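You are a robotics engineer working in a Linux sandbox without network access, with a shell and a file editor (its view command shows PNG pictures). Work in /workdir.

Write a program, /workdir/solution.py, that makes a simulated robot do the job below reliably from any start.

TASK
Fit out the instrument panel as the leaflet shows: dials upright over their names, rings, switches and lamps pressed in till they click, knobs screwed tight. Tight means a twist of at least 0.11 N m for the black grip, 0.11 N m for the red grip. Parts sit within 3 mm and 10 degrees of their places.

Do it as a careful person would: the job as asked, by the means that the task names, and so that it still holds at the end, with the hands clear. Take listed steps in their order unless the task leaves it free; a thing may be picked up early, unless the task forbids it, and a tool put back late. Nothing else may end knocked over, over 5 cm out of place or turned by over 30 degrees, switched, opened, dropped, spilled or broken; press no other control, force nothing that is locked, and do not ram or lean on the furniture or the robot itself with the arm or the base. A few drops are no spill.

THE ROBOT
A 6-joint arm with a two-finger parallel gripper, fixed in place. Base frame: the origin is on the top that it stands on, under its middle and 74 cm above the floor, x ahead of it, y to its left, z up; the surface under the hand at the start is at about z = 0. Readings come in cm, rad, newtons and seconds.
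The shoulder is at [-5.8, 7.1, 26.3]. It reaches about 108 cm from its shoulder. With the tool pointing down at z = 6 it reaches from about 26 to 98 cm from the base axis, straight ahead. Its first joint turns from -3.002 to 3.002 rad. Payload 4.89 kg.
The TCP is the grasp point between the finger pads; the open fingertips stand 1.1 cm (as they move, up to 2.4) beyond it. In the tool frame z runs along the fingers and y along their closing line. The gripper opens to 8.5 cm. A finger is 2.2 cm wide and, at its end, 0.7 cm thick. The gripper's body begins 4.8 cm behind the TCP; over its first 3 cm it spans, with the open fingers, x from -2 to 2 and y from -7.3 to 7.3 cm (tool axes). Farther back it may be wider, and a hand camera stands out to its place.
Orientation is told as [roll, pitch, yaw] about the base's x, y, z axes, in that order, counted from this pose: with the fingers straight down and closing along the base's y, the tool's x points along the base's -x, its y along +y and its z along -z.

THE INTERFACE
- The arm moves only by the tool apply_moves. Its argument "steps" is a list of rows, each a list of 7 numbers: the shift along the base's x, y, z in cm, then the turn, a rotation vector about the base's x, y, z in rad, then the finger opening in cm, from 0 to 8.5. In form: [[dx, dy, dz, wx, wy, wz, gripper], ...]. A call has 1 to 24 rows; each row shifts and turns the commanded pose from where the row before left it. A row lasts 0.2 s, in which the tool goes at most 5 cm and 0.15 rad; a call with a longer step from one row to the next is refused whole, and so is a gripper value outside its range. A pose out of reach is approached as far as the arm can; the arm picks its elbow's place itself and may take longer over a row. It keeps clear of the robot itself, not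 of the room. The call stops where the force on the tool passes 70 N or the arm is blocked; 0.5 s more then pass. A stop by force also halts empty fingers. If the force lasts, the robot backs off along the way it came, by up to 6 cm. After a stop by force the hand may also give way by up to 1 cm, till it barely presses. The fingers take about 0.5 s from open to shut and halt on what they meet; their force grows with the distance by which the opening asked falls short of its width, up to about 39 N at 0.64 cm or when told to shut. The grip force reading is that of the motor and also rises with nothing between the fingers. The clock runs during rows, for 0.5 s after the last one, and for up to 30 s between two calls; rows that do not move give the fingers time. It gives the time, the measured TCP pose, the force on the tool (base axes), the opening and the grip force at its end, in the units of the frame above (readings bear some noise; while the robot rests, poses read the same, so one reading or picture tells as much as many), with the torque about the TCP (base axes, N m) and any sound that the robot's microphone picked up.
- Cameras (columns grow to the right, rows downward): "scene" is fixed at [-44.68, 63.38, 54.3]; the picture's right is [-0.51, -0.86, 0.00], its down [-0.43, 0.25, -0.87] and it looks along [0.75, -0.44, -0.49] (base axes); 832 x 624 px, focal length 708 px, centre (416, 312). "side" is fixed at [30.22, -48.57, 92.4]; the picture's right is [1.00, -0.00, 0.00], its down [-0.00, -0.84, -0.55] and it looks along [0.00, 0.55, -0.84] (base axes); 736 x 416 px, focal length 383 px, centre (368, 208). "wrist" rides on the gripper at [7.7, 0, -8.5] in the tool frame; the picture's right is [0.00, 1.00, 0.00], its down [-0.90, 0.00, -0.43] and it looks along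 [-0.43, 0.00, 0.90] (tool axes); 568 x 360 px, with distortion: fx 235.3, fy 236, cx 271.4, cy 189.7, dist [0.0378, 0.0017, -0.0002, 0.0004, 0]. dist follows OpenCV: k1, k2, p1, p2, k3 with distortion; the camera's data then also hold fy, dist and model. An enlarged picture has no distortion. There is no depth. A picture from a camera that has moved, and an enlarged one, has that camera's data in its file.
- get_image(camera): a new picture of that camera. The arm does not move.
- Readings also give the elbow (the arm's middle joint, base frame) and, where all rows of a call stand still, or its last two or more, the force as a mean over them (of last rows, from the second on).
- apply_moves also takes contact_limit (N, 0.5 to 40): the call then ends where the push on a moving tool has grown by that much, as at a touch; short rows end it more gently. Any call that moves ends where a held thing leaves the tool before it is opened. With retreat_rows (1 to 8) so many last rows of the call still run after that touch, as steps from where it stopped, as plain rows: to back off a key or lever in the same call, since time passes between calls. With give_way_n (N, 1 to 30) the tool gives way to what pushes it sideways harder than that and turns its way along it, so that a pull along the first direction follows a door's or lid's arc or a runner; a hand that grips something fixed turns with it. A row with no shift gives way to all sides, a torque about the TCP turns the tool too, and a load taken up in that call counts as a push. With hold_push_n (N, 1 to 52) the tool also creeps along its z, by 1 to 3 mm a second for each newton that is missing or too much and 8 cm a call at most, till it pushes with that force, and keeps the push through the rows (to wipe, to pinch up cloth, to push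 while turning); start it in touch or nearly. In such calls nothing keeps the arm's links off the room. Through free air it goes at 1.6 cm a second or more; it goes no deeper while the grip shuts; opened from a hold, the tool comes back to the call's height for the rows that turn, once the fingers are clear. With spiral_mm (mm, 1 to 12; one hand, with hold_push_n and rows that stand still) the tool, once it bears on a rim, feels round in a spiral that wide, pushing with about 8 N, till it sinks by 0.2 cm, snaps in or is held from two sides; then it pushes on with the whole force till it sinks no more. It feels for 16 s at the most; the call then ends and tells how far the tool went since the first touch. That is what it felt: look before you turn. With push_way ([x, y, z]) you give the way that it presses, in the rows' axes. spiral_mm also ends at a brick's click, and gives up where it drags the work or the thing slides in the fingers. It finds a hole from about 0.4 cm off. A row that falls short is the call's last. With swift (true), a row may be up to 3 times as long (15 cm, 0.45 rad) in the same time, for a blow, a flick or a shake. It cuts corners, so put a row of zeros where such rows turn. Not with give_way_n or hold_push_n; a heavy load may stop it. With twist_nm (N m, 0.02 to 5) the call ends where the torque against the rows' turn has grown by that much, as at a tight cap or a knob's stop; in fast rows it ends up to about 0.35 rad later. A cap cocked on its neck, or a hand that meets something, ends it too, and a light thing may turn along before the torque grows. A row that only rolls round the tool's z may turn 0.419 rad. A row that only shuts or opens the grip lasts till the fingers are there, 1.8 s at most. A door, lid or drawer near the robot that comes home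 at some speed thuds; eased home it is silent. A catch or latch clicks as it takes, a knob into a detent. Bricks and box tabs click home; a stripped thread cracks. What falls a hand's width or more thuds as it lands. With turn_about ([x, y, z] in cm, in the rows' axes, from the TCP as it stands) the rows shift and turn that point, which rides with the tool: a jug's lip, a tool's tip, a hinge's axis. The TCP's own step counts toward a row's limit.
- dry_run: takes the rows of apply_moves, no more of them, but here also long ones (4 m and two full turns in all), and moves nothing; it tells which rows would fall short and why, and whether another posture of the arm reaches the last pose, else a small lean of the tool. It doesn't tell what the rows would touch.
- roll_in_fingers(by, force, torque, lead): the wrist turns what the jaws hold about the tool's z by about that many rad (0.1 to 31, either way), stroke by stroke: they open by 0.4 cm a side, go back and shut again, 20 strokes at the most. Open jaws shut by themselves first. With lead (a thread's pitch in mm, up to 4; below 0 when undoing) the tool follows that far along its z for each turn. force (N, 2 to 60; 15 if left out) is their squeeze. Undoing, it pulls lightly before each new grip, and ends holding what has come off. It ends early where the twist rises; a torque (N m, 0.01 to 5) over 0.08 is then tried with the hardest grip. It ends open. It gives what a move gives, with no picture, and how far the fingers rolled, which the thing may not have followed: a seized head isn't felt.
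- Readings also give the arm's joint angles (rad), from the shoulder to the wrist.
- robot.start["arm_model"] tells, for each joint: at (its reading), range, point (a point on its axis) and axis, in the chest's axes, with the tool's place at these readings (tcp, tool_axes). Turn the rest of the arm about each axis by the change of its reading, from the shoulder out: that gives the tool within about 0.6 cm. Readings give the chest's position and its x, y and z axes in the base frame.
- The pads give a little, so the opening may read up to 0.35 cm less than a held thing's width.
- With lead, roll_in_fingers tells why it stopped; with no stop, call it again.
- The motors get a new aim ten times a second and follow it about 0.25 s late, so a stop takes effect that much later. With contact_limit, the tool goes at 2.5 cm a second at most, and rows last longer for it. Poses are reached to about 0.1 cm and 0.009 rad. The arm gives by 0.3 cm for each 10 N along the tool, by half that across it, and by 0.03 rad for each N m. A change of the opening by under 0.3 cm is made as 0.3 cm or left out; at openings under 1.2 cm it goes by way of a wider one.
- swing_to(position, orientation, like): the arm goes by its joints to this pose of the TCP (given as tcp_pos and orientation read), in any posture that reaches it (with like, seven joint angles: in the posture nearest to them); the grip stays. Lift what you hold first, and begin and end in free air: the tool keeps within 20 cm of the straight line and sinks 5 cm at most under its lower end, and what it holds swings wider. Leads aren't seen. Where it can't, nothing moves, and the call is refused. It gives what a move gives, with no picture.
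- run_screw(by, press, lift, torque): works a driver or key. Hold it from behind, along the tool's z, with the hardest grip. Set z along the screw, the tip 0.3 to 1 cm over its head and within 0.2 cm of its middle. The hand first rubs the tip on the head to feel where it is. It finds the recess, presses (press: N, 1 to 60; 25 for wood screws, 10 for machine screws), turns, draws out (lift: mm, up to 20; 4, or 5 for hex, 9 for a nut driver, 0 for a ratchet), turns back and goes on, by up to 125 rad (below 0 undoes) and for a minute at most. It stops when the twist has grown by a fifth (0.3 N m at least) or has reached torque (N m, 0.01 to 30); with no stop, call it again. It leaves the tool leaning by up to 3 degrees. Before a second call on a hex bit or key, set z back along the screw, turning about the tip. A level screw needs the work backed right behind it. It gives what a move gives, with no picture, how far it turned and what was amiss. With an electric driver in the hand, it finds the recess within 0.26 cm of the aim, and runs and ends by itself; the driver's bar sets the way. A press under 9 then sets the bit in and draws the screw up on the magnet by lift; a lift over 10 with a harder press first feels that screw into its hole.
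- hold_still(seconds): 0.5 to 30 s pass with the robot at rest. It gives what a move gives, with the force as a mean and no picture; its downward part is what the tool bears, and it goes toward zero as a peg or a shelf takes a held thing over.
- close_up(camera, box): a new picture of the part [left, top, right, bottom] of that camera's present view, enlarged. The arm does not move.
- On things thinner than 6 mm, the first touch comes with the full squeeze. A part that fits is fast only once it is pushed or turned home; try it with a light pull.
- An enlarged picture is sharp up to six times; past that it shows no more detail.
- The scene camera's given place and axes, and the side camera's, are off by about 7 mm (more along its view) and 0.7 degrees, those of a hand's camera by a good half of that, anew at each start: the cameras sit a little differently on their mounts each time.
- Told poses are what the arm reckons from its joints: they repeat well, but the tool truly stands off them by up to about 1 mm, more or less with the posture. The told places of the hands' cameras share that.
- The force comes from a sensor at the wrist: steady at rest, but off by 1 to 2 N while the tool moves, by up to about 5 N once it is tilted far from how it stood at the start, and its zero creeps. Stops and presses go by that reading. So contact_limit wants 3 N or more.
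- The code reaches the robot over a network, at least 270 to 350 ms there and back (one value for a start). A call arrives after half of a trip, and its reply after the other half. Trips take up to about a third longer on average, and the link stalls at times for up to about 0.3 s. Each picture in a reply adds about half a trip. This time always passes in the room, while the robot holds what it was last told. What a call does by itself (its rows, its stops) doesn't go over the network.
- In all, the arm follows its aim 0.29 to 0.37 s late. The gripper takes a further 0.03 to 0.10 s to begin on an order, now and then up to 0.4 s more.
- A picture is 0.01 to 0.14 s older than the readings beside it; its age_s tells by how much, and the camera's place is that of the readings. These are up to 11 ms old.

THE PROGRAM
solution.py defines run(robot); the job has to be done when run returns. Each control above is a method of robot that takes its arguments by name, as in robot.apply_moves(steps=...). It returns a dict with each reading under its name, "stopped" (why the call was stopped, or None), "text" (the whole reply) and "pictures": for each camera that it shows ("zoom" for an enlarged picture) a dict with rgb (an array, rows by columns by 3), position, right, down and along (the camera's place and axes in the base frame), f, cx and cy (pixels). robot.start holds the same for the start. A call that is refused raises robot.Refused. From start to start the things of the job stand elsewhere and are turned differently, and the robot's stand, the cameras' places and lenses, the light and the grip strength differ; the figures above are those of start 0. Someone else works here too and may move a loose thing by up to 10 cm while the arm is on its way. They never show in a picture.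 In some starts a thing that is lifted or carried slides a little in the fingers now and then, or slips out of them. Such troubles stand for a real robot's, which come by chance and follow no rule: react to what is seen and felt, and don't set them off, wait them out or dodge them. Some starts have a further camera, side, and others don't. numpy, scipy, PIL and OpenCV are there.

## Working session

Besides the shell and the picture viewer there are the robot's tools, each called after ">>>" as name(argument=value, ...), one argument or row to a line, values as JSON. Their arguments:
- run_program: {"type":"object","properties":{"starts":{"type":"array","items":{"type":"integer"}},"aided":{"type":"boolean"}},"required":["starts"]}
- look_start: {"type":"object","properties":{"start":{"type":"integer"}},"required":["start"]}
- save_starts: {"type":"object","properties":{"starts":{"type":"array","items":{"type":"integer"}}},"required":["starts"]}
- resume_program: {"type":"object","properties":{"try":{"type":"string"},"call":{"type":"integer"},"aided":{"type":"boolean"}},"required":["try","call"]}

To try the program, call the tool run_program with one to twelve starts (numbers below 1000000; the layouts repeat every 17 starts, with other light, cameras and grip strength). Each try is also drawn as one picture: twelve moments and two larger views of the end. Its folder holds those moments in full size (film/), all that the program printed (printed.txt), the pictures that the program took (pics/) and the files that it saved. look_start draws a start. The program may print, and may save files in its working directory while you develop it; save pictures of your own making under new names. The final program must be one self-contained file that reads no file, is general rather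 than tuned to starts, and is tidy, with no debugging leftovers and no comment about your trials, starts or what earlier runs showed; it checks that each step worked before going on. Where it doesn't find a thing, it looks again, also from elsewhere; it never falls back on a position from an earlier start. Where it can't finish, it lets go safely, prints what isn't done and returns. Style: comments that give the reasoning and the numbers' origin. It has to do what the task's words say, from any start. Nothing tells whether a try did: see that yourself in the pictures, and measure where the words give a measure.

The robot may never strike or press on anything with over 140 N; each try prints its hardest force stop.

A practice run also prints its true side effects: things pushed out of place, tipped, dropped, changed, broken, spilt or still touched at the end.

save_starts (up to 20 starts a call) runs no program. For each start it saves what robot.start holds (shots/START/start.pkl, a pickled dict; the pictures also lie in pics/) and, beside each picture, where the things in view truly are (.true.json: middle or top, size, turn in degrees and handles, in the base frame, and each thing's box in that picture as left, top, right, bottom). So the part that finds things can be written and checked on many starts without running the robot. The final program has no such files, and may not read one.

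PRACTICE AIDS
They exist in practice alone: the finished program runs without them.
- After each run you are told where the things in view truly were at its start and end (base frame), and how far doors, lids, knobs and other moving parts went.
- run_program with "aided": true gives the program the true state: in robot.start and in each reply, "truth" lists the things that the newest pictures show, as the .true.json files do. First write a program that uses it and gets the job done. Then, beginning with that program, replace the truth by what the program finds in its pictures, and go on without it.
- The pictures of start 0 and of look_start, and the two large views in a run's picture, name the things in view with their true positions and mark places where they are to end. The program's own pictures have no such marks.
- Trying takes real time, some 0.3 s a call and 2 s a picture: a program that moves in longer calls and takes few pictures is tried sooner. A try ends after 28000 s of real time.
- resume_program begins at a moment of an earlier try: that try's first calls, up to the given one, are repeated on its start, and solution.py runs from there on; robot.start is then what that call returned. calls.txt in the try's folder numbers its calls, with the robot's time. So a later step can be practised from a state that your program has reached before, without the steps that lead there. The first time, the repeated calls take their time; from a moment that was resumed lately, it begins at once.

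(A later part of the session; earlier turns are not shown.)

```bash
cd /workdir; cat src/50_bench.py src/70_job.py
```

```text
# ---------------------------------------------------------------------------------------------
# The bench
# ---------------------------------------------------------------------------------------------

OVER_ALL = 9.0      # clears every part, loose or fitted: the knobs end highest, at 7.6
ON_RACKS = ("toggle", "lens", "key")
SEARCH_MIDDLE, SEARCH_HALF = np.array([0.0, -7.0]), np.array([62.0, 31.0])   # the bench, in the panel's frame

# Where the panel is measured from: place, height, turn and posture.  Headings all round tell the camera's
# shift from the panel's, heights tell it from a tilt, and the flipped wrist reverses its own joints' errors.
PANEL_STOPS = [((0, 5), 14, 0.0, USUAL), ((-12, 0), 14, 1.2, USUAL), ((-6, 0), 20, 2.2, USUAL), ((12, 0), 14, -1.2, USUAL),
               ((6, 0), 20, -2.2, USUAL), ((0, -2), 12, 0.0, FLIPPED), ((-11, -2), 12, 1.2, FLIPPED), ((11, -2), 12, -1.2, FLIPPED)]


class Bench:
    """What is known of the bench: the panel, the loose parts, and how to look for them."""

    def __init__(self, arm, mover):
        self.arm, self.mover, self.kin = arm, mover, arm.kin
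        self.panel = self.board = self.white = None     # its pose, its body, and the bench's colour
        self.left = list(STEPS)
        self.parts, self.racks, self.fitted = [], [], []
        self.cells = self.likely = self.unseen = None   # places on the bench, and their weights in a search
        self.viewpoints = []

    @property
    def wanted(self):
        return [name for name, _ in self.left]

    def set_panel(self, panel, spare=0.0):
        """Takes the panel's pose, with the leaflet that leans back behind it and the wall."""
        self.panel = panel

        def behind(normals, offsets):
            normals = np.array(normals, float) @ turn3(panel.angle).T
            return Solid(normals, np.array(offsets) + spare + normals[:, :2] @ panel.origin)

        leaflet = behind([(0, -1, 0.45), (1, 0, 0), (-1, 0, 0), (0, 0, 1)], [-14, 22, 22, 28])
        self.kin.tall = [leaflet, behind([(0, -1, 0)], [-37])]
        self.mover.solids = STAND + self.kin.tall
        self.mover.floor = OVER_ALL
        self.mover.swing_bearing = self.kin.bearing(panel.origin)

    def go_over_panel(self, xy, z, turn, posture=None):
        """Goes to the lowest pose in reach over a place on the panel; `turn` counts from its up."""
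        heading = self.panel.angle + np.pi / 2 + turn
        return any(self.mover.reach(Pose(at_height(self.panel.to_base(xy), z + lift), heading), posture) for lift in (0, 3, 6, 10))

    def measure_panel(self, guess):
        """Looks at a guessed panel from above, then fits it and the errors of the arm's readings
        together: the seats have less than 1 mm of play."""
        self.set_panel(guess, spare=4.0)
        if not any(self.go_over_panel((0, 0), 27, turn, USUAL) for turn in (0.0, 0.8, -0.8)):
            return False
        view = self.arm.look()
        score, panel = spot_panel(view, guess.origin, 32, 0.4)
        if score < 0.35:
            return False
        self.set_panel(panel, spare=1.0)
        beside = at_height(panel.to_base(level_grid((0, -5), (40, 15), 1.0)), 0.0)
        self.white = bench_colour(view.sample(view.project(beside[view.in_sight(beside)])))
        views = [self.arm.look(at_height(panel.to_base(PANEL_OUTLINE), PANEL_TOP))]
        for xy, z, turn, posture in PANEL_STOPS:
            if self.go_over_panel(xy, z, turn, posture):
                views.append(self.arm.look(at_height(level_grid(panel.to_base(np.array(xy) * 0.7), 9.0, 9.0), PANEL_TOP)))
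        panel, errors, share = fit_panel(views, panel)
        if share < 0.65 or len(views) < 4:
            return False
        self.arm.correct(errors)
        self.set_panel(panel)
        self.board = prism(panel.to_base(PANEL_OUTLINE), 0.0, PANEL_TOP)
        return True

    def panel_guesses(self):
        """The start pictures first, then the hand camera from high poses all round."""
        guesses = [spot_panel(View(picture), (35, 0), 100, 0.8) for picture in self.arm.robot.start["pictures"].values()]
        yield from (panel for score, panel in sorted(guesses, key=lambda guess: -guess[0]) if score > 0.25)
        for bearing in (0.0, 0.7, -0.7, 1.4, -1.4):
            self.kin.tall, self.mover.solids, self.mover.floor = [], list(STAND), 32.0
            pose = Pose(at_height(self.kin.shoulder[:2] + 33 * unit(bearing), 42.0), bearing)
            if self.mover.reach(pose):
                score, panel = spot_panel(self.arm.look(), pose.p, 60, 0.8)
                if score > 0.25:
                    yield panel

    def find_panel(self):
        self.arm.go(self.arm.pose.at(max(self.arm.p[2], 38.0)))    # above the leaflet, wherever it stands
        if not any(self.measure_panel(guess) for guess in self.panel_guesses()):
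            self.panel = None
            raise Trouble("the panel was not found")
        self.plan_survey()

    def plan_survey(self):
        """Works out which bench cells each of a set of viewpoints shows well."""
        local = level_grid(SEARCH_MIDDLE, SEARCH_HALF - 2, 3.0).reshape(-1, 2)
        away = prism(PANEL_OUTLINE, -1, 1).distance(at_height(local, 0.0))
        cells = at_height(self.panel.to_base(local), 1.0)
        free = (away > 1) & (np.min([solid.distance(cells) for solid in self.mover.solids], axis=0) > 1)
        self.cells, self.likely = cells[free], np.exp(-away[free] / 15)
        self.unseen = np.ones(len(self.cells))
        for xy in level_grid((0, -10), (50, 20), 10.0).reshape(-1, 2):
            for turn in np.arange(8) * np.pi / 4:
                pose = Pose(at_height(self.panel.to_base(xy), 23.0), self.panel.angle + turn)
                if self.kin.allows(pose, USUAL, 0.1) is None or clearance(self.mover.skin([pose]), self.mover.solids) < 3:
                    continue
                self.viewpoints.append((pose, self.shown(self.arm.view_from(pose), self.cells)))

    def shown(self, view, points, slant=1.0):
        """Whether parts at these points would be in full view, within a slant from the plumb line."""
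        good = np.linalg.norm(points[:, :2] - view.c[:2], axis=1) < slant * (view.c[2] - points[:, 2])
        for shift in at_height(2.6 * unit(np.arange(4) * np.pi / 2), 0.0):
            good &= view.in_sight(points + shift)
        for solid in self.mover.solids + [self.board]:
            good &= ~solid.hides(view.c, points)
        return good

    def look(self):
        """Takes a picture from where the hand stands, and brings the list of parts up to date."""
        view = self.arm.look()

        def usable(points):
            local = self.panel.from_base(points)
            return (self.shown(view, points, 1.15) & (abs(local - SEARCH_MIDDLE) < SEARCH_HALF).all(-1)
                    & (self.board.distance(at_height(points, 1.0)) > 0.7))

        found = find_parts(view, self.white, self.wanted, usable, self.panel.angle)
        for old in self.parts:
            if old.name not in self.wanted or any(new.name == old.name and np.linalg.norm(new.xy - old.xy) < 2 for new in found):
                continue
            # Glare may hide a part once; a dial that was seen elsewhere has been moved.
            if self.shown(view, old.middle[None], 0.8)[0]:
                old.score /= 2
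            if old.score > SURE[old.kind] / 2 and all(np.linalg.norm(new.xy - old.xy) > 2 for new in found):
                found.append(old)
            elif old.kind == "gauge" and old.score > SURE["gauge"] / 2 and all(new.name != old.name for new in found):
                found = [new for new in found if new.kind != "ring" or np.linalg.norm(new.xy - old.xy) > 2] + [old]
        self.parts = found
        for part in found:
            if part.kind in ON_RACKS and all(rack.distance(at_height(part.xy, 1.0)) > -0.5 for rack in self.racks):
                self.racks.append(block(part.xy, self.panel.angle, (2.3, 1.55), 0.0, RACK_TOP))

    def look_around(self, near=None):
        """Looks from the viewpoint that shows most of what is least well seen, or of what lies
        round a place."""
        likely = self.likely if near is None else np.exp(-np.linalg.norm(self.cells[:, :2] - near, axis=1) / 6)

        def worth(viewpoint):
            pose, shown = viewpoint
            way = abs(self.kin.joints(pose, USUAL) - self.arm.reading["joint angles"]).max()
            return (likely * self.unseen)[shown].sum() / (1 + way / 12)

        for pose, shown in sorted(self.viewpoints, key=worth, reverse=True)[:30]:
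            if self.mover.reach(pose, USUAL, OPEN):
                self.unseen[shown] *= 0.04
                return self.look()
        raise Trouble("no viewpoint is in reach")

    def named(self, name):
        return [part for part in self.parts if part.name == name]

    def forget(self, part):
        self.parts = [other for other in self.parts if other.kind != part.kind or np.linalg.norm(other.xy - part.xy) > 2]

    def forget_around(self, xy):
        self.parts = [part for part in self.parts if np.linalg.norm(part.xy - xy) > 10]
        self.racks = [rack for rack in self.racks if rack.distance(at_height(xy, 1.0)) > 5]

    def search(self, names, near=None):
        """Looks around till a part for each of the names is known; False if the bench has been
        gone over twice in vain."""
        self.unseen[:] = 1.0
        for _ in range(16):
            if all(len(self.named(name)) >= names.count(name) for name in names):
                return True
            self.look_around(near if self.unseen.min() > 1e-3 else None)
        return False

    def obstacles(self, but=None):
        """Everything that the fingers might meet."""
        parts = [part.solid for part in self.parts + self.fitted if part is not but]
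        studs = [post(self.panel.to_base(xy), 0.6, 0.0, STUD_TOP) for xy in STUDS.values()]
        return self.mover.solids + self.racks + [self.board] + parts + studs


# ---------------------------------------------------------------------------------------------
# The job
# ---------------------------------------------------------------------------------------------

def run(robot):
    fitter = Fitter(robot)
    bench = fitter.bench
    try:
        bench.find_panel()
        bench.search(bench.wanted)
        fitter.work()
    except Trouble as trouble:
        print(f"Stopped at the {bench.wanted[0]}: {trouble}.")
    finally:
        fitter.withdraw()
        print("Not fitted: " + ", ".join(bench.wanted) + "." if bench.left else "The panel is fitted out.")
```

```bash
cd /workdir; cat src/40_parts.py
```

```text
# ---------------------------------------------------------------------------------------------
# The parts, and how to find them in a picture
# ---------------------------------------------------------------------------------------------

def turned(profile):
    """Points on a body of revolution, from (radius, height) pairs."""
    return np.concatenate([at_height(r * unit(np.arange(24) * np.pi / 12), z) for r, z in profile])


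def slab(profile, half_y):
    """Corners of an upright plate, from (half width along x, height) pairs."""
    return np.array([(sx * x, sy * half_y, z) for x, z in profile for sx in (-1, 1) for sy in (-1, 1)])


# The parts' shapes where they stand at first, measured from pictures; heights from the bench.
# Toggles, lenses and the key stand in racks 2 cm high, with their stems sunk in them.
GAUGE_FACE, RING_TOP, RACK_TOP = 3.27, 1.4, 2.0
SHAPES = {
    "gauge": turned([(2.05, 0.0), (2.4, 2.1), (2.4, 3.4)]),
    "ring": turned([(2.77, 0.0), (2.77, 1.2), (2.59, RING_TOP)]),
    "toggle": slab([(0.85, RACK_TOP), (0.85, 2.9)], 1.2),
    "lens": turned([(0.87, 2.3), (0.87, 2.9), (0.8, 3.23), (0.62, 3.51), (0.33, 3.7)]),
    "key": slab([(0.5, RACK_TOP), (1.2, 2.7), (1.2, 3.9), (0.5, 4.6)], 0.3),
    "knob": turned([(1.3, 0.0), (1.3, 1.3), (1.05, 1.65), (0.55, 1.87)]),
}
GAUGES = [name + " gauge" for name in DIAL_SEATS]
COLOURED = ["toggle", "red lens", "green lens", "red knob", "black knob", "starter key"]
# The score over which a fit counts: about half way between those of the parts and of their look-alikes.
SURE = {"gauge": 0.64, "ring": 0.23, "toggle": 0.5, "lens": 0.6, "key": 0.6, "knob": 0.66}


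class Part:
    """An upright part; `z` tells how much higher it stands than where it is at first."""

    def __init__(self, name, xy, angle=0.0, score=0.0, z=0.0):
        self.name, self.xy, self.angle, self.score = name, np.array(xy, float), float(angle), float(score)
        self.kind, self.z = name.split()[-1], z

    @property
    def points(self):
        return SHAPES[self.kind] @ turn3(self.angle).T + at_height(self.xy, self.z)

    @property
    def radius(self):
        return np.linalg.norm(SHAPES[self.kind][:, :2], axis=1).max()

    @property
    def solid(self):
        """The room that it takes up; a toggle's lever stands 1.7 cm over its head."""
        return post(self.xy, self.radius, 0.0, self.points[:, 2].max() + 1.7 * (self.kind == "toggle"))

    @property
    def middle(self):
        heights = self.points[:, 2]
        return at_height(self.xy, (heights.min() + heights.max()) / 2)


def summits(score, floor, apart):
    """Indices of the local maxima over `floor`, highest first."""
    top = cv2.dilate(score, np.ones((2 * apart + 1,) * 2, np.uint8))
    found = np.argwhere((score >= top) & (score > floor))
    return [tuple(index) for index in found[np.argsort(-score[tuple(found.T)])]]


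# --- Dials: their faces are matched against drawings, in polar coordinates -------------------

FACE_RADII, FACE_ANGLES = np.arange(0.2, 2.36, 0.1), np.arange(120) * np.pi / 60
FACE_POINTS = FACE_RADII[:, None, None] * unit(FACE_ANGLES)
FACE_BLUR = 0.11


def draw_face(name):
    """A dial's face at 50 px a cm, upright, y growing with the rows; sizes measured from pictures."""
    black, white = (30, 30, 30), (215, 212, 200)
    image = np.full((261, 261, 3), black, np.uint8)

    def fill(points, colour):
        cv2.fillPoly(image, [np.round((np.array(points) * 50 + 130) * 16).astype(np.int32)], colour, cv2.LINE_AA, 4)

    def band(inner, outer, first, last, colour):
        around = unit(np.radians(90 - np.linspace(first, last, 60)))    # degrees clockwise from up
        fill(np.r_[inner * around, outer * around[::-1]], colour)

    def bar(half, y, thick, colour):
        fill([(-half, y - thick / 2), (half, y - thick / 2), (half, y + thick / 2), (-half, y + thick / 2)], colour)

    ink, needle = white, None
    if name == "horizon":
        band(0, 2.23, -90, 90, (65, 135, 195))
        band(0, 2.23, 90, 270, (120, 68, 38))
        for half, y, thick in ((2.23, 0, 0.07), (0.33, 0.4, 0.04), (0.5, 0.8, 0.04), (0.33, -0.4, 0.04)):
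            bar(half, y, thick, white)
        bar(1.1, -0.04, 0.12, (220, 140, 30))
    elif name == "altitude":
        ink, needle = black, 0
        band(0, 2.23, -180, 180, white)
        for tick in range(0, 360, 18):
            band(1.47, 1.97, tick - 1.2, tick + 1.2, black)
    else:
        colour, span, ticks, needle = {"fuel": ((220, 175, 30), 81, 5, 35), "speed": ((45, 155, 70), 135, 11, -50),
                                       "engine": ((205, 45, 40), 135, 11, 55)}[name]
        band(1.5, 1.92, -span, span, colour)
        for tick in np.linspace(-span, span, ticks):
            band(1.45, 1.95, tick - 1.3, tick + 1.3, white)
    if needle is not None:
        fill(np.array([(0, 1.6), (0.13, 0), (0, -0.35), (-0.13, 0)]) @ turn2(-np.radians(needle)).T, ink)
        band(0, 0.2, -180, 180, (120, 120, 120))
    # Once blurred, the name is a bar about half ink; longer names are set smaller.
    behind = image[80, 130].astype(float)
    bar(0.9, -0.97, 1.95 / len(name) + 0.02, tuple((behind + 0.45 * (np.array(ink) - behind)).tolist()))
    return image


def face_spectrum(polar, rim):
    """Brightness and two colour differences, the latter counted double, without their means and
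    scaled to length one (so that glare and shade drop out); then the spectrum round the circle,
    for the radii within `rim`."""
    within = FACE_RADII < rim
    r, g, b = np.moveaxis(polar[..., within, :, :], -1, 0)
    values = np.stack([(r + g + b) / 3, r - g, g - b], -3)
    values = (values - values.mean((-1, -2), keepdims=True)) * np.sqrt(FACE_RADII[within])[:, None]
    values /= np.sqrt((values ** 2).sum((-1, -2, -3), keepdims=True)) + 1e-6
    return np.fft.rfft(values, axis=-1)


FACES = np.array([sample(cv2.GaussianBlur(draw_face(name).astype(np.float32), (0, 0), 50 * FACE_BLUR), FACE_POINTS * 50 + 130)
                  for name in DIAL_SEATS])


def fit_gauge(view, xy, z=0.0, rim=2.4, reach=0.7):
    """The dial that best matches the picture near xy; its score is a correlation, up to 1."""
    image = plan_view(view, xy, 3.4, 0.05, z + GAUGE_FACE, FACE_BLUR)
    faces, shift = face_spectrum(FACES, rim), np.zeros(2)
    for step in reach / np.array([2.0, 5.0, 15.0]):
        shifts = level_grid(shift, 2 * step, step).reshape(-1, 2)
        seen = face_spectrum(sample(image, (shifts[:, None, None] + FACE_POINTS + 3.4) / 0.05), rim)
        match = np.fft.irfft(np.einsum("scrk,fcrk->sfk", seen, faces.conj()), axis=-1)
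        index, face, turn = np.unravel_index(match.argmax(), match.shape)
        shift = shifts[index]
    before, top, after = match[index, face].take([turn - 1, turn, turn + 1], mode="wrap")
    turn += 0.5 * (before - after) / (before - 2 * top + after - 1e-9)
    return Part(GAUGES[face], xy + shift, turn * FACE_ANGLES[1], top, z)


# --- Rings: chrome mirrors its surroundings, so only the direction of its edges is reliable --

def roundness(field, step, inner, outer):
    """How well the edges in a band round each point run along circles about it, from -1 to 1."""
    x, y = np.moveaxis(level_grid((0, 0), outer, step), -1, 0)
    band = (np.hypot(x, y) >= inner) & (np.hypot(x, y) <= outer)
    kernel = (unit(2 * np.arctan2(y, x)) * band[..., None] / band.sum()).astype(np.float32)
    return sum(cv2.filter2D(field[..., k], -1, kernel[..., k], borderType=cv2.BORDER_CONSTANT) for k in (0, 1))


# Its circles as (radius, height, weight), measured from pictures: the two edges of the flat top, the
# lip, the inner and the outer foot; and the middle of the top, where there is no edge.
RING_CIRCLES = np.array([(2.61, RING_TOP, 1), (2.24, RING_TOP, 1), (2.11, 1.28, 1), (2.45, 0, 1), (2.77, 0, 1), (2.43, RING_TOP, -1.5)])


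def fit_ring(view, xy, z=0.0, reach=0.7):
    """The ring near xy, by those of its circles that are in sight; the score tells how round they are."""
    image = plan_view(view, xy, 4.6, 0.04, z + RING_TOP, 0.05)
    angles = np.arange(72) * np.pi / 36
    dy, dx = np.gradient(np.log(image.mean(-1) + 12))
    slopes = np.dstack([dx, dy]).astype(np.float32)
    radii, heights, weights = np.repeat(RING_CIRCLES, len(angles), axis=0).T
    normals = np.tile(unit(angles), (len(RING_CIRCLES), 1))
    points = view.on_level(view.project(at_height(xy + radii[:, None] * normals, z + heights)), z + RING_TOP) - xy
    shown = (heights > 0) | (abs(np.linalg.norm(points, axis=1) - 2.42) > 0.4) & (
        (np.linalg.norm(points, axis=1) < 2.42) == (radii < 2.6))
    points, normals, weights = points[shown], normals[shown], weights[shown]
    shift = np.zeros(2)
    for step, count in ((0.05, round(reach / 0.05)), (0.0125, 4)):
        shifts = level_grid(shift, count * step, step).reshape(-1, 2)
        values = sample(slopes, (shifts[:, None] + points + 4.6) / 0.04)
        across, along = (values * normals).sum(-1), (values * normals[:, ::-1] * [1, -1]).sum(-1)
        shift = shifts[((np.sqrt(abs(across)) - np.sqrt(abs(along))) @ weights).argmax()]
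    band = shift + np.arange(2.0, 2.81, 0.05)[:, None, None] * unit(angles)
    radial = (sample(edge_field(image, 0.04, 0.5), (band + 4.6) / 0.04) * unit(2 * angles)).sum(-1)
    # The worst third of the way round counts as much as the whole, so that an arc is no ring.
    thirds = np.convolve(np.tile(radial.mean(0), 2), np.ones(24) / 24, "valid")
    return Part("bezel ring", xy + shift, 0.0, (thirds.min() + thirds.mean()) / 2, z)


# --- Plain-coloured parts: their outline is fitted to where their colour ends ----------------

def tint(name, colours):
    """How strongly colours (with the bench's as 1, 1, 1) are those of a part; its usual
    surroundings, bench or wood, lie about 1 lower."""
    r, g, b = np.moveaxis(np.log(colours + 0.06), -1, 0)
    if name.startswith("red"):
        return (r - g - 0.7 * np.maximum(g - b, 0)) / 0.8
    if name.startswith("green"):
        return (g - np.maximum(r, b)) / 0.6
    if name == "starter key":
        return np.minimum((r - g) / 0.24, (g - b) / 0.37)
    return -np.maximum(np.maximum(r, g), b) / 0.9


def outline(view, points, count=48):
    """Evenly spread pixels on the outline of a convex body, and the outward normals there."""
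    hull = cv2.convexHull(view.project(points).astype(np.float32))[:, 0].astype(float)
    sides = np.roll(hull, -1, 0) - hull
    ends = np.cumsum(np.linalg.norm(sides, axis=1))
    along = (np.arange(count) + 0.5) * ends[-1] / count
    side = np.searchsorted(ends, along)
    ways = sides[side] / np.linalg.norm(sides[side], axis=1, keepdims=True)
    return hull[side] + sides[side] - ways * (ends[side] - along)[:, None], ways[:, ::-1] * [1, -1]


def fit_outline(view, part, white, reach=0.7, turns=(0.0,)):
    """Shifts and turns a part till its colour is inside the outline and not outside."""
    feature = tint(part.name, view.smooth / white).astype(np.float32)
    pixel = pixel_size(view, part.middle)
    for step, widths, spread in ((reach / 4, (0.2, 0.35), turns), (reach / 12, (0.08, 0.16), (-0.1, 0, 0.1)),
                                 (reach / 36, (0.04, 0.08, 0.16), (-0.06, -0.03, 0, 0.03, 0.06))):
        places = level_grid(part.xy, 4 * step, step).reshape(-1, 2)
        shifts = view.project(at_height(places, part.middle[2])) - view.project(part.middle)
        widths = np.maximum(np.array(widths) / pixel, np.arange(len(widths)) * 0.6 + 1.2)[:, None, None]
        trials = []
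        for turn in spread if part.kind in ("toggle", "key") else (0.0,):
            uv, normals = outline(view, Part(part.name, part.xy, part.angle + turn, z=part.z).points)
            inside, outside = (sample(feature, shifts[:, None, None] + uv + side * widths * normals) for side in (-1, 1))
            scores = np.tanh(1.5 * (inside - outside)).mean((1, 2))
            trials.append(Part(part.name, places[scores.argmax()], part.angle + turn, scores.max(), part.z))
        part = max(trials, key=lambda trial: trial.score)
    if inner_tint(view, part, white) < (1.3 if part.kind == "key" else 0.55):
        part.score = 0.0
    return part


def inner_tint(view, part, white):
    """The tint within a part's outline.  The key's is 1.65 to 2.5, that of wood 0.9 and more in shade."""
    uv, _ = outline(view, part.points)
    inward = np.array([0.2, 0.45, 0.7])[:, None, None] * (uv.mean(0) - uv)
    return np.median(tint(part.name, view.sample(uv + inward) / white))


def on_rack(view, part, white):
    """Whether there is wood round a part: a fifth redder than the bench, and a third less blue."""
    uv, normals = outline(view, part.points)
    r, g, b = np.log(view.sample(uv + normals * 0.35 / pixel_size(view, part.middle)) / white + 0.06).T
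    return np.mean((r - g > 0.11) & (r - g < 0.4) & (g - b > 0.18)) > 0.3


# --- All parts in a picture ------------------------------------------------------------------

def apart(view, part, others):
    """Whether a part's place in the picture is not already taken by one of the others."""
    here = tuple(view.project(part.middle).tolist())
    return all(cv2.pointPolygonTest(outline(view, other.points)[0].astype(np.float32), here, False) < 0
               and np.linalg.norm(other.xy - part.xy) > 0.7 * (other.radius + part.radius) for other in others)


def find_parts(view, white, names, usable, angle):
    """The loose parts of these names in a picture.  `usable` tells which 3D points the picture shows on
    the open bench; toggles and the key, which look alike from two sides, get the turn nearest `angle`."""
    rays = view.rays(level_grid(view.size / 2, view.size / 2, 20.0).reshape(-1, 2))
    ground = view.c[:2] + rays[:, :2] * (view.c[2] / np.maximum(-rays[:, 2], 0.55))[:, None]
    centre, half, step = (ground.min(0) + ground.max(0)) / 2, np.ptp(ground, axis=0) / 2 + 2, 0.125
    grid = level_grid(centre, half, step)

    def places(score, floor, z):
        xy = np.array([grid[index] for index in summits(score, floor, 8)]).reshape(-1, 2)
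        return xy[usable(at_height(xy, z))][:14] if len(xy) else xy

    found = []

    def keep(trials):
        for part in sorted(trials, key=lambda part: -part.score):
            if part.name in names and part.score > SURE[part.kind] and apart(view, part, found):
                found.append(part)

    field = edge_field(plan_view(view, centre, half, step, GAUGE_FACE, 0.12), step, 0.8)
    score = np.maximum(roundness(field, step, 1.4, 2.5), roundness(field, step, 2.05, 2.55))
    keep(fit_gauge(view, xy) for xy in places(score, 0.15, GAUGE_FACE))
    trials = []
    for name in COLOURED:
        model = Part(name, centre, angle)
        z, blur = model.middle[2], 0.6 * model.radius / step
        feature = tint(name, plan_view(view, centre, half, step, z, 0.12) / white).astype(np.float32)
        score = cv2.GaussianBlur(feature, (0, 0), blur) - cv2.GaussianBlur(feature, (0, 0), 2 * blur)
        for xy in places(score, 0.1, z):
            if apart(view, Part(name, xy), found):
                part = fit_outline(view, Part(name, xy, angle), white, turns=np.arange(-6, 6) * np.pi / 12)
                if (part.kind != "toggle" or on_rack(view, part, white)) and (part.kind != "key" or inner_tint(view, part, white) > 1.7):
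                    trials.append(part)
    keep(trials)
    field = edge_field(plan_view(view, centre, half, step, RING_TOP, 0.12), step, 0.4)
    keep(fit_ring(view, xy) for xy in places(roundness(field, step, 2.0, 2.8), 0.2, RING_TOP))
    return found
```

```bash
cd /workdir; cat src/25_room.py src/30_panel.py
```

```text
# ---------------------------------------------------------------------------------------------
# Keeping clear of things
# ---------------------------------------------------------------------------------------------

class Solid:
    """A convex body, as the planes that bound it."""

    def __init__(self, normals, offsets):
        size = np.linalg.norm(normals, axis=1)
        self.normals, self.offsets = np.array(normals) / size[:, None], np.array(offsets) / size

    def distance(self, points):
        """Never more than the true distance; below zero inside."""
        return (points @ self.normals.T - self.offsets).max(-1)

    def hides(self, eye, points):
        """Whether the body cuts the lines from the eye to the points."""
        start, slope = self.normals @ eye - self.offsets, (points - eye) @ self.normals.T
        crossing = -start / np.where(abs(slope) < 1e-9, 1e-9, slope)
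        enter = np.where(slope < 0, crossing, 0.0).max(-1)
        return enter < np.where(slope >= 0, crossing, 0.995).min(-1)


def prism(outline, bottom, top):
    """An upright body over a convex outline that runs anticlockwise."""
    outline = np.asarray(outline, float)
    sides = np.roll(outline, -1, 0) - outline
    normals = np.c_[sides[:, 1], -sides[:, 0]]
    return Solid(np.r_[at_height(normals, 0.0), [[0, 0, 1], [0, 0, -1]]], np.r_[(normals * outline).sum(1), top, -bottom])


def post(centre, radius, bottom, top):
    return prism(np.asarray(centre)[:2] + radius / np.cos(np.pi / 12) * unit(np.arange(12) * np.pi / 6), bottom, top)


def block(centre, angle, half, bottom, top):
    corners = np.array([[1, -1], [1, 1], [-1, 1], [-1, -1]]) * half
    return prism(np.asarray(centre)[:2] + corners @ turn2(angle).T, bottom, top)


# The robot's own stand, measured from pictures: a plate that overhangs the bench, its round
# foot, and the arm's base on it.
STAND = [block((2.25, -4.75), 0.0, (13.9, 16.9), 6.8, 10.1), post((0, 0), 12.0, -1, 7), post((6, 0), 7.6, 10, 33)]


def hand_points(gap):
    """Points on the hand's skin in the tool frame, from its data and from side pictures."""
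    reach, half = tip_reach(gap), gap / 2
    sections = [(half, reach), (half + 0.7, reach)]
    sections += [(y, reach - back) for y in (half, half + 1.35) for back in (0.65, 1.7, 2.8, 3.9)]
    points = [(x, y, z) for x in (-1.1, 0, 1.1) for y, z in sections]
    points += [(x, y, z) for x in (-1.4, 1.4) for y, z in ((half + 3.2, reach - 5), (half / 2 + 5, -6.5), (6.8, -9.5))]
    points += [(x, y, z) for x in (-2, 2) for y in (0, 3) for z in (-4.8, -7.5)]
    points += [(*(r * unit(a)), z) for r, z in ((3.8, -10.3), (3.8, -14), (4, -18), (6, -24)) for a in np.arange(5) * np.pi / 4]
    points += [(-5.3, 2, -8.5), (-5.3, 2, -12.3), (-3, 2, -8.5)]                            # the box at its back
    points += [(6.5, 1.4, -9.5), (8.8, 1.4, -8.4), (9.7, 1.4, -10.6), (7.5, 1.4, -11.7), (5, 1, -11.3)]  # the camera
    return np.r_[points, np.array(points) * [1, -1, 1]]


def clearance(points, solids):
    return min((solid.distance(points).min() for solid in solids), default=np.inf)


def between(start, goal, count=None):
    """Poses along the straight line, ending at the goal, by default a row apart; headings are taken
    as they stand."""
    shift, turn, tilt = goal.p - start.p, goal.heading - start.heading, goal.lean - start.lean
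    count = count or int(np.ceil(max(np.linalg.norm(shift) / 4.2, np.hypot(turn, tilt) / 0.135) - 1e-6))
    return [Pose(start.p + shift * t, start.heading + turn * t, start.lean + tilt * t) for t in np.arange(1, count + 1) / count]


class Mover:
    """Takes the hand, with what it holds, from place to place through free air."""

    def __init__(self, arm):
        self.arm, self.kin = arm, arm.kin
        self.solids = list(STAND)
        self.load = np.zeros((0, 3))    # points on the held thing, in the tool frame
        self.floor = 30.0               # how high to stay over whatever is not among the solids
        self.swing_bearing = 0.0

    def skin(self, poses, gap=None):
        points = np.r_[hand_points(self.arm.gap if gap is None else gap), self.load]
        return np.array([points @ pose.R.T + pose.p for pose in poses])

    def round_base(self, start, goal, inner, outer):
        """A way that first gets the hand upright between two distances from the first axis, where it
        is free to turn, and follows an arc there."""
        axis = self.kin.shoulder[:2]
        ends = [Pose([np.clip(self.kin.radius(pose.p), inner, outer), self.kin.bearing(pose.p), pose.p[2]], pose.heading)
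                for pose in (start, goal)]
        length = np.linalg.norm((ends[1].p - ends[0].p) * [1, max(ends[0].p[0], ends[1].p[0]), 1])
        count = int(max(length / 4.2, abs(goal.heading - start.heading) / 0.135)) + 1
        arc = [Pose(at_height(axis + pose.p[0] * unit(pose.p[1]), pose.p[2]), pose.heading) for pose in ends[:1] + between(*ends, count)]
        return between(start, arc[0]) + arc[1:] + between(arc[-1], goal)

    def routes(self, start, goal, posture):
        """Yields lists of poses from start to goal, lowest first: up, across, down."""
        first, last = self.kin.joints(start, posture), self.kin.allows(goal, posture)
        if first is None or last is None:
            return
        # The hand turns the way round that keeps its last joint within range.
        turn = (last[0] - first[0]) - (last[6] - first[6])
        goal = Pose(goal.p, start.heading + turn + wrap(goal.heading - start.heading - turn), goal.lean)
        low = self.floor - min(self.skin([Pose((0, 0, 0), 0.0, lean)])[..., 2].min() for lean in (start.lean, goal.lean))
        room = min(1.2, clearance(self.skin([start, goal]), self.solids) - 0.1)
        for rise in ((0, 0), (0, 2), (2, 0), (2, 2), (0, 4.5), (4.5, 0), (4.5, 4.5), (0, 8), (8, 0), (8, 8), (13, 13), (18, 18)):
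            up, over = start.at(max(start.p[2], low + rise[0])), goal.at(max(goal.p[2], low + rise[1]))
            for inner in (None, 25.0, 31.0, 37.0):
                across = between(up, over) if inner is None else self.round_base(up, over, inner, 85.0 if posture == USUAL else 52.0)
                route = between(start, up) + across + between(over, goal) or [goal]
                if self.passes(start, route, posture, room):
                    yield route

    def passes(self, start, route, posture, room):
        before = self.kin.joints(start, posture)
        for pose in route:
            joints = self.kin.allows(pose, posture, -0.04)
            if joints is None or abs(joints - before).max() > 1.0:
                return False
            before = joints
        fine = [pose for a, b in zip([start] + route, route) for pose in between(a, b, 2)]
        return clearance(self.skin(fine), self.solids) > room

    def can_reach(self, start, goal, posture):
        return next(self.routes(start, goal, posture), None) is not None

    def route_to(self, goal, gap=None):
        """The first route from here that the robot's dry run passes too, or None."""
        routes = islice(self.routes(self.arm.pose, goal, self.arm.posture), 4)
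        return next((route for route in routes if self.arm.in_reach(route, gap=gap)), None)

    def follow(self, route, gap=None):
        if route is not None and not self.arm.go(*route, gap=gap):
            raise Trouble("the way was cut short")
        return route is not None

    def reach(self, goal, posture=None, gap=None, then=()):
        """Moves to a pose through free air, if need be by way of a home pose.  False if there is no
        way, or if the poses `then` are out of reach from there; raises Trouble if the move was stopped."""
        posture = posture or self.arm.posture
        homes = (home for home in self.homes() if self.can_reach(home, goal, posture))
        if posture != self.arm.posture and (next(homes, None) is None or not self.swing()):
            return False
        route = self.route_to(goal, gap)
        if route is None and not self.can_reach(self.arm.pose, goal, posture):
            if any(self.follow(self.route_to(home)) for home in self.homes() if self.can_reach(home, goal, posture)):
                route = self.route_to(goal, gap)
        if route is None or (then and not self.arm.in_reach(route, then, gap)):
            return False
        return self.follow(route, gap)

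    def homes(self):
        """Poses in front of the arm that both postures reach."""
        for turn in (0.0, -0.35, 0.35, -0.7, 0.7):
            bearing = self.swing_bearing + turn
            yield Pose(at_height(self.kin.shoulder[:2] + 33 * unit(bearing), 19.0), bearing - 0.4 + np.pi / 2)

    def hop(self, joints):
        """Swings to these joint angles; False if that is refused.  The loss of a held thing is no
        reason to stay half way round."""
        p, R = self.kin.place(joints)
        orientation = Rotation.from_matrix(R @ FINGERS_DOWN).as_euler("xyz")
        try:
            reply = self.arm.call("swing_to", position=p.tolist(), orientation=orientation.tolist(), like=joints.tolist())
        except Trouble:
            return False
        self.arm.aim_p, self.arm.aim_R = p + self.arm.shift, R
        if reply["stopped"] and "held thing" not in reply["text"]:
            self.arm.resync()
            raise Trouble("the wrist's swing was stopped")
        return True

    def swing(self):
        """Changes the wrist's posture.  Hops along the straight line between the two sets of joint
        angles keep the swing on a known way, on which the hand rises.  Half way the tool lies
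        level, and swing_to takes a held thing past there only in a short hop."""
        posture = self.arm.posture
        points = np.r_[hand_points(self.arm.gap), self.load]
        for home in self.homes():
            first, last = self.kin.allows(home, posture), self.kin.allows(home, -posture)
            if first is None or last is None:
                continue
            way = [self.kin.place(joints) for joints in np.linspace(first, last, 13)]
            if clearance(np.array([points @ R.T + p for p, R in way]), self.solids) < 4 or not self.follow(self.route_to(home)):
                continue
            shares = (0.0, 0.33, 0.47, 0.53, 0.67, 1.0) if len(self.load) else (0.0, 0.33, 0.67, 1.0)
            hops = [first + (last - first) * share for share in shares]
            refused = next((count for count in range(1, len(hops)) if not self.hop(hops[count])), None)
            if refused is None:
                return True
            if not all(self.hop(joints) for joints in hops[:refused - 1][::-1]):
                raise Trouble("the wrist cannot swing back")
        return False


# ---------------------------------------------------------------------------------------------
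# The panel
# ---------------------------------------------------------------------------------------------

# The panel's drawing, measured from pictures: x to the reader's right, y up, from the keyhole.
PANEL_TOP, STUD_TOP = 3.9, 6.85
DIAL_SEATS = {"fuel": (-13.7, 0.2), "speed": (-7.8, 6.0), "horizon": (0.0, 7.2),
              "altitude": (7.8, 6.0), "engine": (13.7, 0.2)}
DIAL_HOLE = 2.11
LAMP_SEATS = {"red": (-4.5, 0.0), "green": (4.5, 0.0)}
STUDS = {"black": (-10.5, -5.5), "red": (10.5, -5.5)}
SLOTS = [(-4.5, -5.02), (0.0, -5.02), (4.5, -5.02)]
SLOT_HALF = (0.64, 0.94)
# The leaflet's steps in their order: which part goes where on the panel.
STEPS = ([(name + " gauge", seat) for name, seat in DIAL_SEATS.items()]
         + [("bezel ring", seat) for seat in DIAL_SEATS.values()]
         + [("toggle", seat) for seat in SLOTS]
         + [(name + " lens", seat) for name, seat in LAMP_SEATS.items()]
         + [(name + " knob", seat) for name, seat in STUDS.items()]
         + [("starter key", (0.0, 0.0))])
PANEL_OUTLINE = np.r_[[[18.0, -7.9]], unit(np.linspace(0, np.pi, 19)) * [18.0, 11.6], [[-18.0, -7.9]]]


def panel_edges():
    """Points on the empty panel's sharp edges with their normals, in the panel's frame."""
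    circles = [(seat, DIAL_HOLE) for seat in DIAL_SEATS.values()]
    circles += [(seat, r) for seat in LAMP_SEATS.values() for r in (1.36, 1.04)]
    circles += [(seat, 1.21) for seat in STUDS.values()]
    around = unit(np.arange(32) * np.pi / 16)
    points = [np.array(centre) + r * around for centre, r in circles]
    normals = [around] * len(circles)
    for centre in SLOTS:
        for normal in unit(np.arange(4) * np.pi / 2):
            along = np.linspace(-0.7, 0.7, 5)[:, None] * [-normal[1], normal[0]]
            points.append(centre + (normal + along) * SLOT_HALF)
            normals.append(np.tile(normal, (5, 1)))
    return np.concatenate(points), np.concatenate(normals)


def strongest_edges(view, points, normals, reach):
    """The pixel of the strongest colour change within `reach` along each 3D normal."""
    steps = np.linspace(-reach, reach, 41)
    uv = view.project(points[:, None] + steps[:, None] * normals[:, None])
    change = np.linalg.norm(gaussian_filter1d(view.sample(uv), 1.5, axis=1, order=1, mode="nearest"), axis=2)
    peak = change.argmax(1)
    good = view.inside(uv).all(1) & (peak > 2) & (peak < 38) & (change.max(1) > 0.8)
    row, peak = np.arange(len(peak)), np.clip(peak, 1, 39)
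    before, top, after = change[row, peak - 1], change[row, peak], change[row, peak + 1]
    offset = 0.5 * (before - after) / (before - 2 * top + after - 1e-9)
    return uv[row, peak] + offset[:, None] * (uv[row, peak + 1] - uv[row, peak - 1]) / 2, good


class Panel:
    def __init__(self, origin, angle):
        self.origin, self.angle = np.array(origin, float), float(angle)

    def to_base(self, xy):
        return np.asarray(xy, float) @ turn2(self.angle).T + self.origin

    def from_base(self, xy):
        return (np.asarray(xy, float)[..., :2] - self.origin) @ turn2(self.angle)


def align_edges(view, panel, points, normals):
    """Where the panel's edge points lie in one picture.  Tries all the shifts, turns and sizes that
    a rough pose and an uncalibrated camera leave open, so as not to settle on a neighbouring edge."""
    field = edge_field(plan_view(view, panel.origin, 24.0, 0.08, PANEL_TOP, 0.12), 0.08, 0.5)
    shifts = level_grid((0, 0), 2.1, 0.15).reshape(-1, 1, 2)
    trials = []
    for angle in panel.angle + np.linspace(-0.06, 0.06, 7):
        ways = unit(2 * (np.arctan2(normals[::2, 1], normals[::2, 0]) + angle))
        for size in np.linspace(0.94, 1.06, 7):
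            placed = size * points @ turn2(angle).T
            scores = (sample(field, (placed[::2] + shifts + 24.0) / 0.08) * ways).sum((1, 2))
            trials.append((scores.max(), panel.origin + placed + shifts[scores.argmax()]))
    return max(trials, key=lambda trial: trial[0])[1]


def fit_panel(views, panel):
    """Fits the panel's pose and the errors of the arm's readings to edges in the hand camera's views.
    Returns both, and the share of the edge points in view that lie within 0.6 mm."""
    points, normals = panel_edges()
    x = np.r_[panel.origin, panel.angle, np.zeros(len(ERROR_SIZES))]

    def misses(y, found):
        """An error of its stated size counts like one edge that is 0.3 mm off."""
        trial = Panel(y[:2], y[2])
        return np.concatenate([((trial.from_base(view.correct(y[3:]).on_level(uv, PANEL_TOP)) - points[good])
                                * normals[good]).sum(1) for view, uv, good in found] + [0.03 * y[3:] / ERROR_SIZES])

    for attempt, reach in enumerate((0.25, 0.25, 0.2, 0.15)):
        trial, found, in_view = Panel(x[:2], x[2]), [], 0
        for view in views:
            view.correct(x[3:])
            placed = align_edges(view, trial, points, normals) if attempt == 0 else trial.to_base(points)
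            placed = at_height(placed, PANEL_TOP)
            uv, good = strongest_edges(view, placed, at_height(normals @ turn2(x[2]).T, 0.0), reach)
            in_view += view.inside(view.project(placed), 8).sum()
            if good.any():
                found.append((view, uv[good], good))
        if not found:
            return panel, x[3:], 0.0
        x = least_squares(misses, x, args=(found,), loss="soft_l1" if attempt == 0 else "cauchy",
                          f_scale=reach / 4, x_scale="jac").x
    return Panel(x[:2], x[2]), x[3:], (abs(misses(x, found)) < 0.06).sum() / max(in_view, 60)


def bench_colour(colours):
    """The bench is the commonest bright, nearly grey surface; its colour shows the light's cast."""
    colours = colours.reshape(-1, 3)
    brightest = colours.max(1)
    grey = colours[(np.ptp(colours, axis=1) < 0.3 * brightest) & (brightest > 0.6 * np.percentile(brightest, 90))]
    return np.median(grey if len(grey) > 20 else colours, axis=0) + 1


def spot_panel(view, centre, half, step):
    """The best match of the panel's green shape within a square: (score up to 1, Panel)."""
    grid = level_grid(centre, half, step)
    points = at_height(grid, PANEL_TOP)
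    seen = view.in_sight(points)
    if seen.sum() < 100:
        return 0.0, None
    colours = view.sample(view.project(points))
    logs = np.log((colours + 4) / bench_colour(colours[seen]))
    # Against the bench the paint is less than 0.7 as bright and some 15 % greener.
    green = np.clip((logs[..., 1] - (logs[..., 0] + logs[..., 2]) / 2 - 0.04) / 0.06, 0, 1) * (logs[..., 1] < -0.3)
    evidence = ((2 * green - 1) * seen).astype(np.float32)
    best = (0.0, None)
    for angle in np.arange(0, 2 * np.pi, np.radians(4)):
        local = level_grid((0, 0), 23.0, step) @ turn2(angle)
        outside = prism(PANEL_OUTLINE, -1, 1).distance(at_height(local, 0.0))
        paint = outside < 0
        for seat in DIAL_SEATS.values():
            paint &= np.linalg.norm(local - seat, axis=-1) > DIAL_HOLE
        bare = ~paint & (outside < 2.5)
        kernel = (paint / paint.sum() - bare / bare.sum()) / 2
        score = cv2.filter2D(evidence, -1, kernel.astype(np.float32), borderType=cv2.BORDER_CONSTANT)
        if score.max() > best[0]:
            best = (float(score.max()), Panel(grid[np.unravel_index(score.argmax(), score.shape)], angle))
    return best
```

```bash
cd /workdir; cat dev/devlog.py dev/run.py dev/prod.py dev/odd.sh dev/show.py; cat build.sh; ls; ls tries 2>/dev/null | tail -5
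```

```text
import pickle, sys, time
LOG=[]; OUT=[]
_print=print
def say(*a):
    OUT.append(' '.join(str(x) for x in a))
def print(*a):
    say(*a); _print(*a)
_call=Arm.call
def call(self,name,**k):
    r=_call(self,name,**k)
    o={a:b for a,b in k.items() if a not in ('steps','position','orientation','like')}
    f=sys._getframe(1); st=[]
    while f and len(st)<2:
        if f.f_code.co_name not in ('rows','go','call','<genexpr>','<lambda>'): st.append(f.f_code.co_name)
        f=f.f_back
    say('#%d'%CALLS[0],name[:5],'/'.join(st),'t',r['time_s'],'p',self.p.round(2).tolist(),'o',r['orientation'],'F',r.get('mean force',r['contact_force']),'T',r['ft_torque'],'gap',r['finger_gap'],r['gripper_force'],o or '')
    std=('time_s','tcp_pos','orientation','contact_force','ft_torque','finger_gap','gripper_force','joint','elbow','chest','mean force','stops so far')
    for l in r['text'].split('\n'):
        if not l.startswith(std): say('    >>',l.replace("; the commanded pose now lies on the row's line, as far along as the tool got",''))
    return r
Arm.call=call
CALLS=[0]
_look=Arm.look
def look(self,around=None,tag=None):
    truth={}
    for n in ('get_image','close_up'):
        pass
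    v=_look(self,around)
    tag=tag or sys._getframe(1).f_code.co_name
    LOG.append(dict(pic=list(LAST[0]['pictures'].values())[0],err=None,c=v.c,R=v.R,q=v.joints,errors=self.errors.copy(),tool_p=v.tool_p,tool_R=v.tool_R,gap=v.gap,truth=LAST[0].get('truth'),tag=tag,t=LAST[0].get('time_s')))
    say('   [pic %d %s]'%(len(LOG)-1,tag))
    return v
Arm.look=look
LAST=[{}]; EXTRA={}
class Spy:
    def __init__(s,r): s._r=r; s.start=r.start; s.Refused=r.Refused
    def __getattr__(s,n):
        f=getattr(s._r,n)
        def g(**k):
            CALLS[0]+=1; r=f(**k); LAST[0]=r; return r
        return g
def save():
    pickle.dump(LOG,open('log.pkl','wb')); pickle.dump(EXTRA,open('extra.pkl','wb')); open('trace.txt','w').write('\n'.join(OUT)+'\n')
def scene_zoom(arm,P,half,tag='',cam='scene'):
    v=View(arm.robot.start['pictures'][cam]); uv=v.project(P); h=half*v.f[0]/np.linalg.norm(P-v.c)
    b=np.clip([uv[0]-h*1.33,uv[1]-h,uv[0]+h*1.33,uv[1]+h],0,[*v.size,*v.size])
    try: r=arm.robot.close_up(camera=cam,box=[int(x) for x in b])
    except arm.robot.Refused as e: say('no zoom',e); return
    LOG.append(dict(pic=r['pictures']['zoom'],tag='scene '+tag,tool_p=arm.p,tool_R=arm.R,err=None,truth=r.get('truth')))
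    say('   [pic %d scene %s]'%(len(LOG)-1,tag))


import builtins
SHORT=[]
def print(*a): say('==',*a); SHORT.append(' '.join(str(x) for x in a)); builtins.print(*a)
def note(*a):
    t=' '.join(str(x) for x in a)
    if not SHORT or SHORT[-1]!=t: say('==',t); SHORT.append(t)
def spy(cls,name,before=None,after=None):
    f=getattr(cls,name)
    def g(self,*a,**k):
        if before: before(self,*a,**k)
        try: r=f(self,*a,**k)
        except Trouble as e:
            note('  !!',name,e); raise
        if after: after(self,r,*a,**k)
        return r
    setattr(cls,name,g)
def _panel(s,r):
    EXTRA['panel']=(s.panel.origin,s.panel.angle); EXTRA['white']=s.white; note('panel',s.panel.origin.round(2),'%.2f'%np.degrees(s.panel.angle),s.arm.errors[:3].round(2),(s.arm.errors[3:]*1000).round(1))
spy(Bench,'find_panel',after=_panel)
spy(Bench,'search',after=lambda s,r,n,near=None: (len(n)>1 or not r) and note('  search',len(n),r,len(s.parts)))
spy(Fitter,'fit',before=lambda s,n,seat: note(n,s.arm.reading['time_s'],s.arm.posture,'#%d'%CALLS[0]))
spy(Bench,'forget_around',before=lambda s,xy: note('  !! no way',xy.round(1)))
spy(Fitter,'close_look',after=lambda s,r,p: note('  seen' if not p.z else '  check',r.name,(r.xy-p.xy).round(2),'%.1f'%np.degrees(wrap(r.angle-p.angle)),'%.2f'%r.score))
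spy(Fitter,'grip',after=lambda s,r,part,pose,way: (not r or pose.lean or way.posture<0) and note('  grip',r,'lean',pose.lean,'posture',way.posture,'gap',s.arm.width))
spy(Fitter,'put_back',before=lambda s: note('  put back'))
spy(Fitter,'insert',after=lambda s,r,way: note('  in %.2f'%(s.arm.p[2]-way.pose.p[2]),(s.arm.p-way.pose.p)[:2].round(2),'spiral'*('in row 3' in s.arm.heard and 'two sides' in s.arm.heard),'click'*s.clicked()))
spy(Fitter,'check_dial')
spy(Fitter,'caught',after=lambda s,r: note('  caught',r))
spy(Fitter,'put_away',before=lambda s: note('  put away',s.arm.width))
spy(Fitter,'press',after=lambda s,r,p: note('  pressed',PUSH[0]))
spy(Fitter,'roll',after=lambda s,r,by,t=0: note('  rolled',r,'%.2f'%s.arm.p[2]))
spy(Mover,'swing',after=lambda s,r: note('  swing',r,'loaded'*len(s.load[:1])))
PUSH=[0]
def _rows(s,rows,**k):
    if 'hold_push_n' in k: PUSH[0]=k['hold_push_n']
    if 'push_way' in k: note('  %s from z %.2f'%('spiral' if 'spiral_mm' in k else 'shove',s.p[2]))
spy(Arm,'rows',before=_rows)
def _end(s,r): s.arm.look(at_height(s.bench.panel.to_base(PANEL_OUTLINE),PANEL_TOP))
spy(Fitter,'withdraw',after=_end)
_run=run
def run(robot):
    try: _run(Spy(robot))
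    finally:
        save(); open('short.txt','w').write('\n'.join(SHORT)+'\n')
import sys,glob,pickle
sys.path.insert(0,'/workdir/dev')
for _f in sorted(glob.glob('/workdir/src/*.py')): exec(compile(open(_f).read(),_f,'exec'))
from mont import mont
from show import rundir
def log(n): return pickle.load(open(rundir(str(n))+'/log.pkl','rb'))
def lview(l):
    v=HandView.__new__(HandView); View.__init__(v,l['pic']); v.tool_p=l.get('tool_p'); v.tool_R=l.get('tool_R'); v.gap=l.get('gap'); v.shift=np.zeros(3)
    v.told_c,v.told_R=v.c,v.R
    if 'c' in l: v.c,v.R=l['c'],l['R']
    elif l.get('err') is not None: v.c=v.c+v.R@l['err'][:3]; v.R=v.R@Rotation.from_rotvec(l['err'][3:]).as_matrix()
    return v
def dortho(v,c,ang,z,hw,hh,res):
    xs=np.arange(-hw,hw+1e-6,res); ys=np.arange(hh,-hh-1e-6,-res)
    P=np.stack(np.meshgrid(xs,ys),-1)@turn2(ang).T+np.asarray(c)[:2]
    return np.clip(sample(v.rgb,v.project(at_height(P,z))),0,255).astype(np.uint8)[...,::-1].copy()

def extra(n): return pickle.load(open(rundir(str(n))+'/extra.pkl','rb'))
def white_of(L): return np.median([bench_colour(l['pic']['rgb'][::4,::4].astype(float)) for l in L if l['tag']=='look_around'],axis=0)
def draw_part(im,v,p,col=(0,255,255),rise=0):
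    uv,_=outline(v,p.points+[0,0,rise],40)
    for q in uv: cv2.circle(im,tuple(np.round(q*16).astype(int).tolist()),12,col,-1,cv2.LINE_AA,4)
#!/bin/bash
# unusual events of a batch
for d in /workdir/runs/$1_*; do echo "== $(basename $d)"; 
awk '/^[a-z]/{step=$1" "$2" "$NF} /!!|caught|put away|shove|spiral|grip False|loaded|Stopped|search 1 |search 18 False/{print "   ["step"]"$0} /^  in /{if($2>0.35||$2<-0.15)print "   ["step"]"$0} /^  check/{print "CHK",$0}' $d/short.txt | grep -v CHK | uniq | head -14 | cut -c1-150
grep -h ">>" $d/trace.txt | grep -v "changed by as much\|held thing left\|fingers rolled\|strokes\|twist at the wrist\|heard: snap$\|contact_limit\|grown by\|two sides\|hold_push\|pushes with\|since the first touch" | sed 's/[0-9.]\+/N/g' | cut -c1-170 | sort | uniq -c
done
import sys,pickle,cv2,glob,numpy as np
sys.path.insert(0,'/workdir/dev')
from mont import mont
def rundir(a):
    a=str(a)
    if a=='last': return sorted(glob.glob('/workdir/runs/*'))[-1]
    if ':' in a: n,s=a.split(':'); return '/workdir/runs/%03d_start%s'%(int(n),s)
    return glob.glob('/workdir/runs/%03d_*'%int(a))[0]
if __name__=='__main__':
    cols=int(sys.argv[2]); W=int(sys.argv[3]); ims=[]
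    for run in sys.argv[1].split(','):
        L=pickle.load(open(rundir(run)+'/log.pkl','rb')); idx=[]
        for a in sys.argv[4:]:
            if a[0].isdigit():
                a=a.split('-'); idx+=list(range(int(a[0]),int(a[-1])+1))
            else: idx+=[i for i,l in enumerate(L) if a in l['tag']]
        for i in idx:
            if i>=len(L): continue
            im=L[i]['pic']['rgb'][...,::-1]; s=min(W/im.shape[1],W*.7/im.shape[0]); im=cv2.resize(im,None,fx=s,fy=s,interpolation=cv2.INTER_AREA if s<1 else cv2.INTER_CUBIC)
            cv2.putText(im,'%d %s'%(i,L[i]['tag']),(4,14),0,0.5,(0,255,255),1); ims.append(im)
    mont(ims,cols,'/workdir/dev/m1.png')
#!/bin/sh
cd /workdir; cat src/*.py dev/devlog.py dev/run.py > solution.py; python3 -c "import solution"
bak
build.sh
dev
pics
runs
shots
solution.py
src
start0
```

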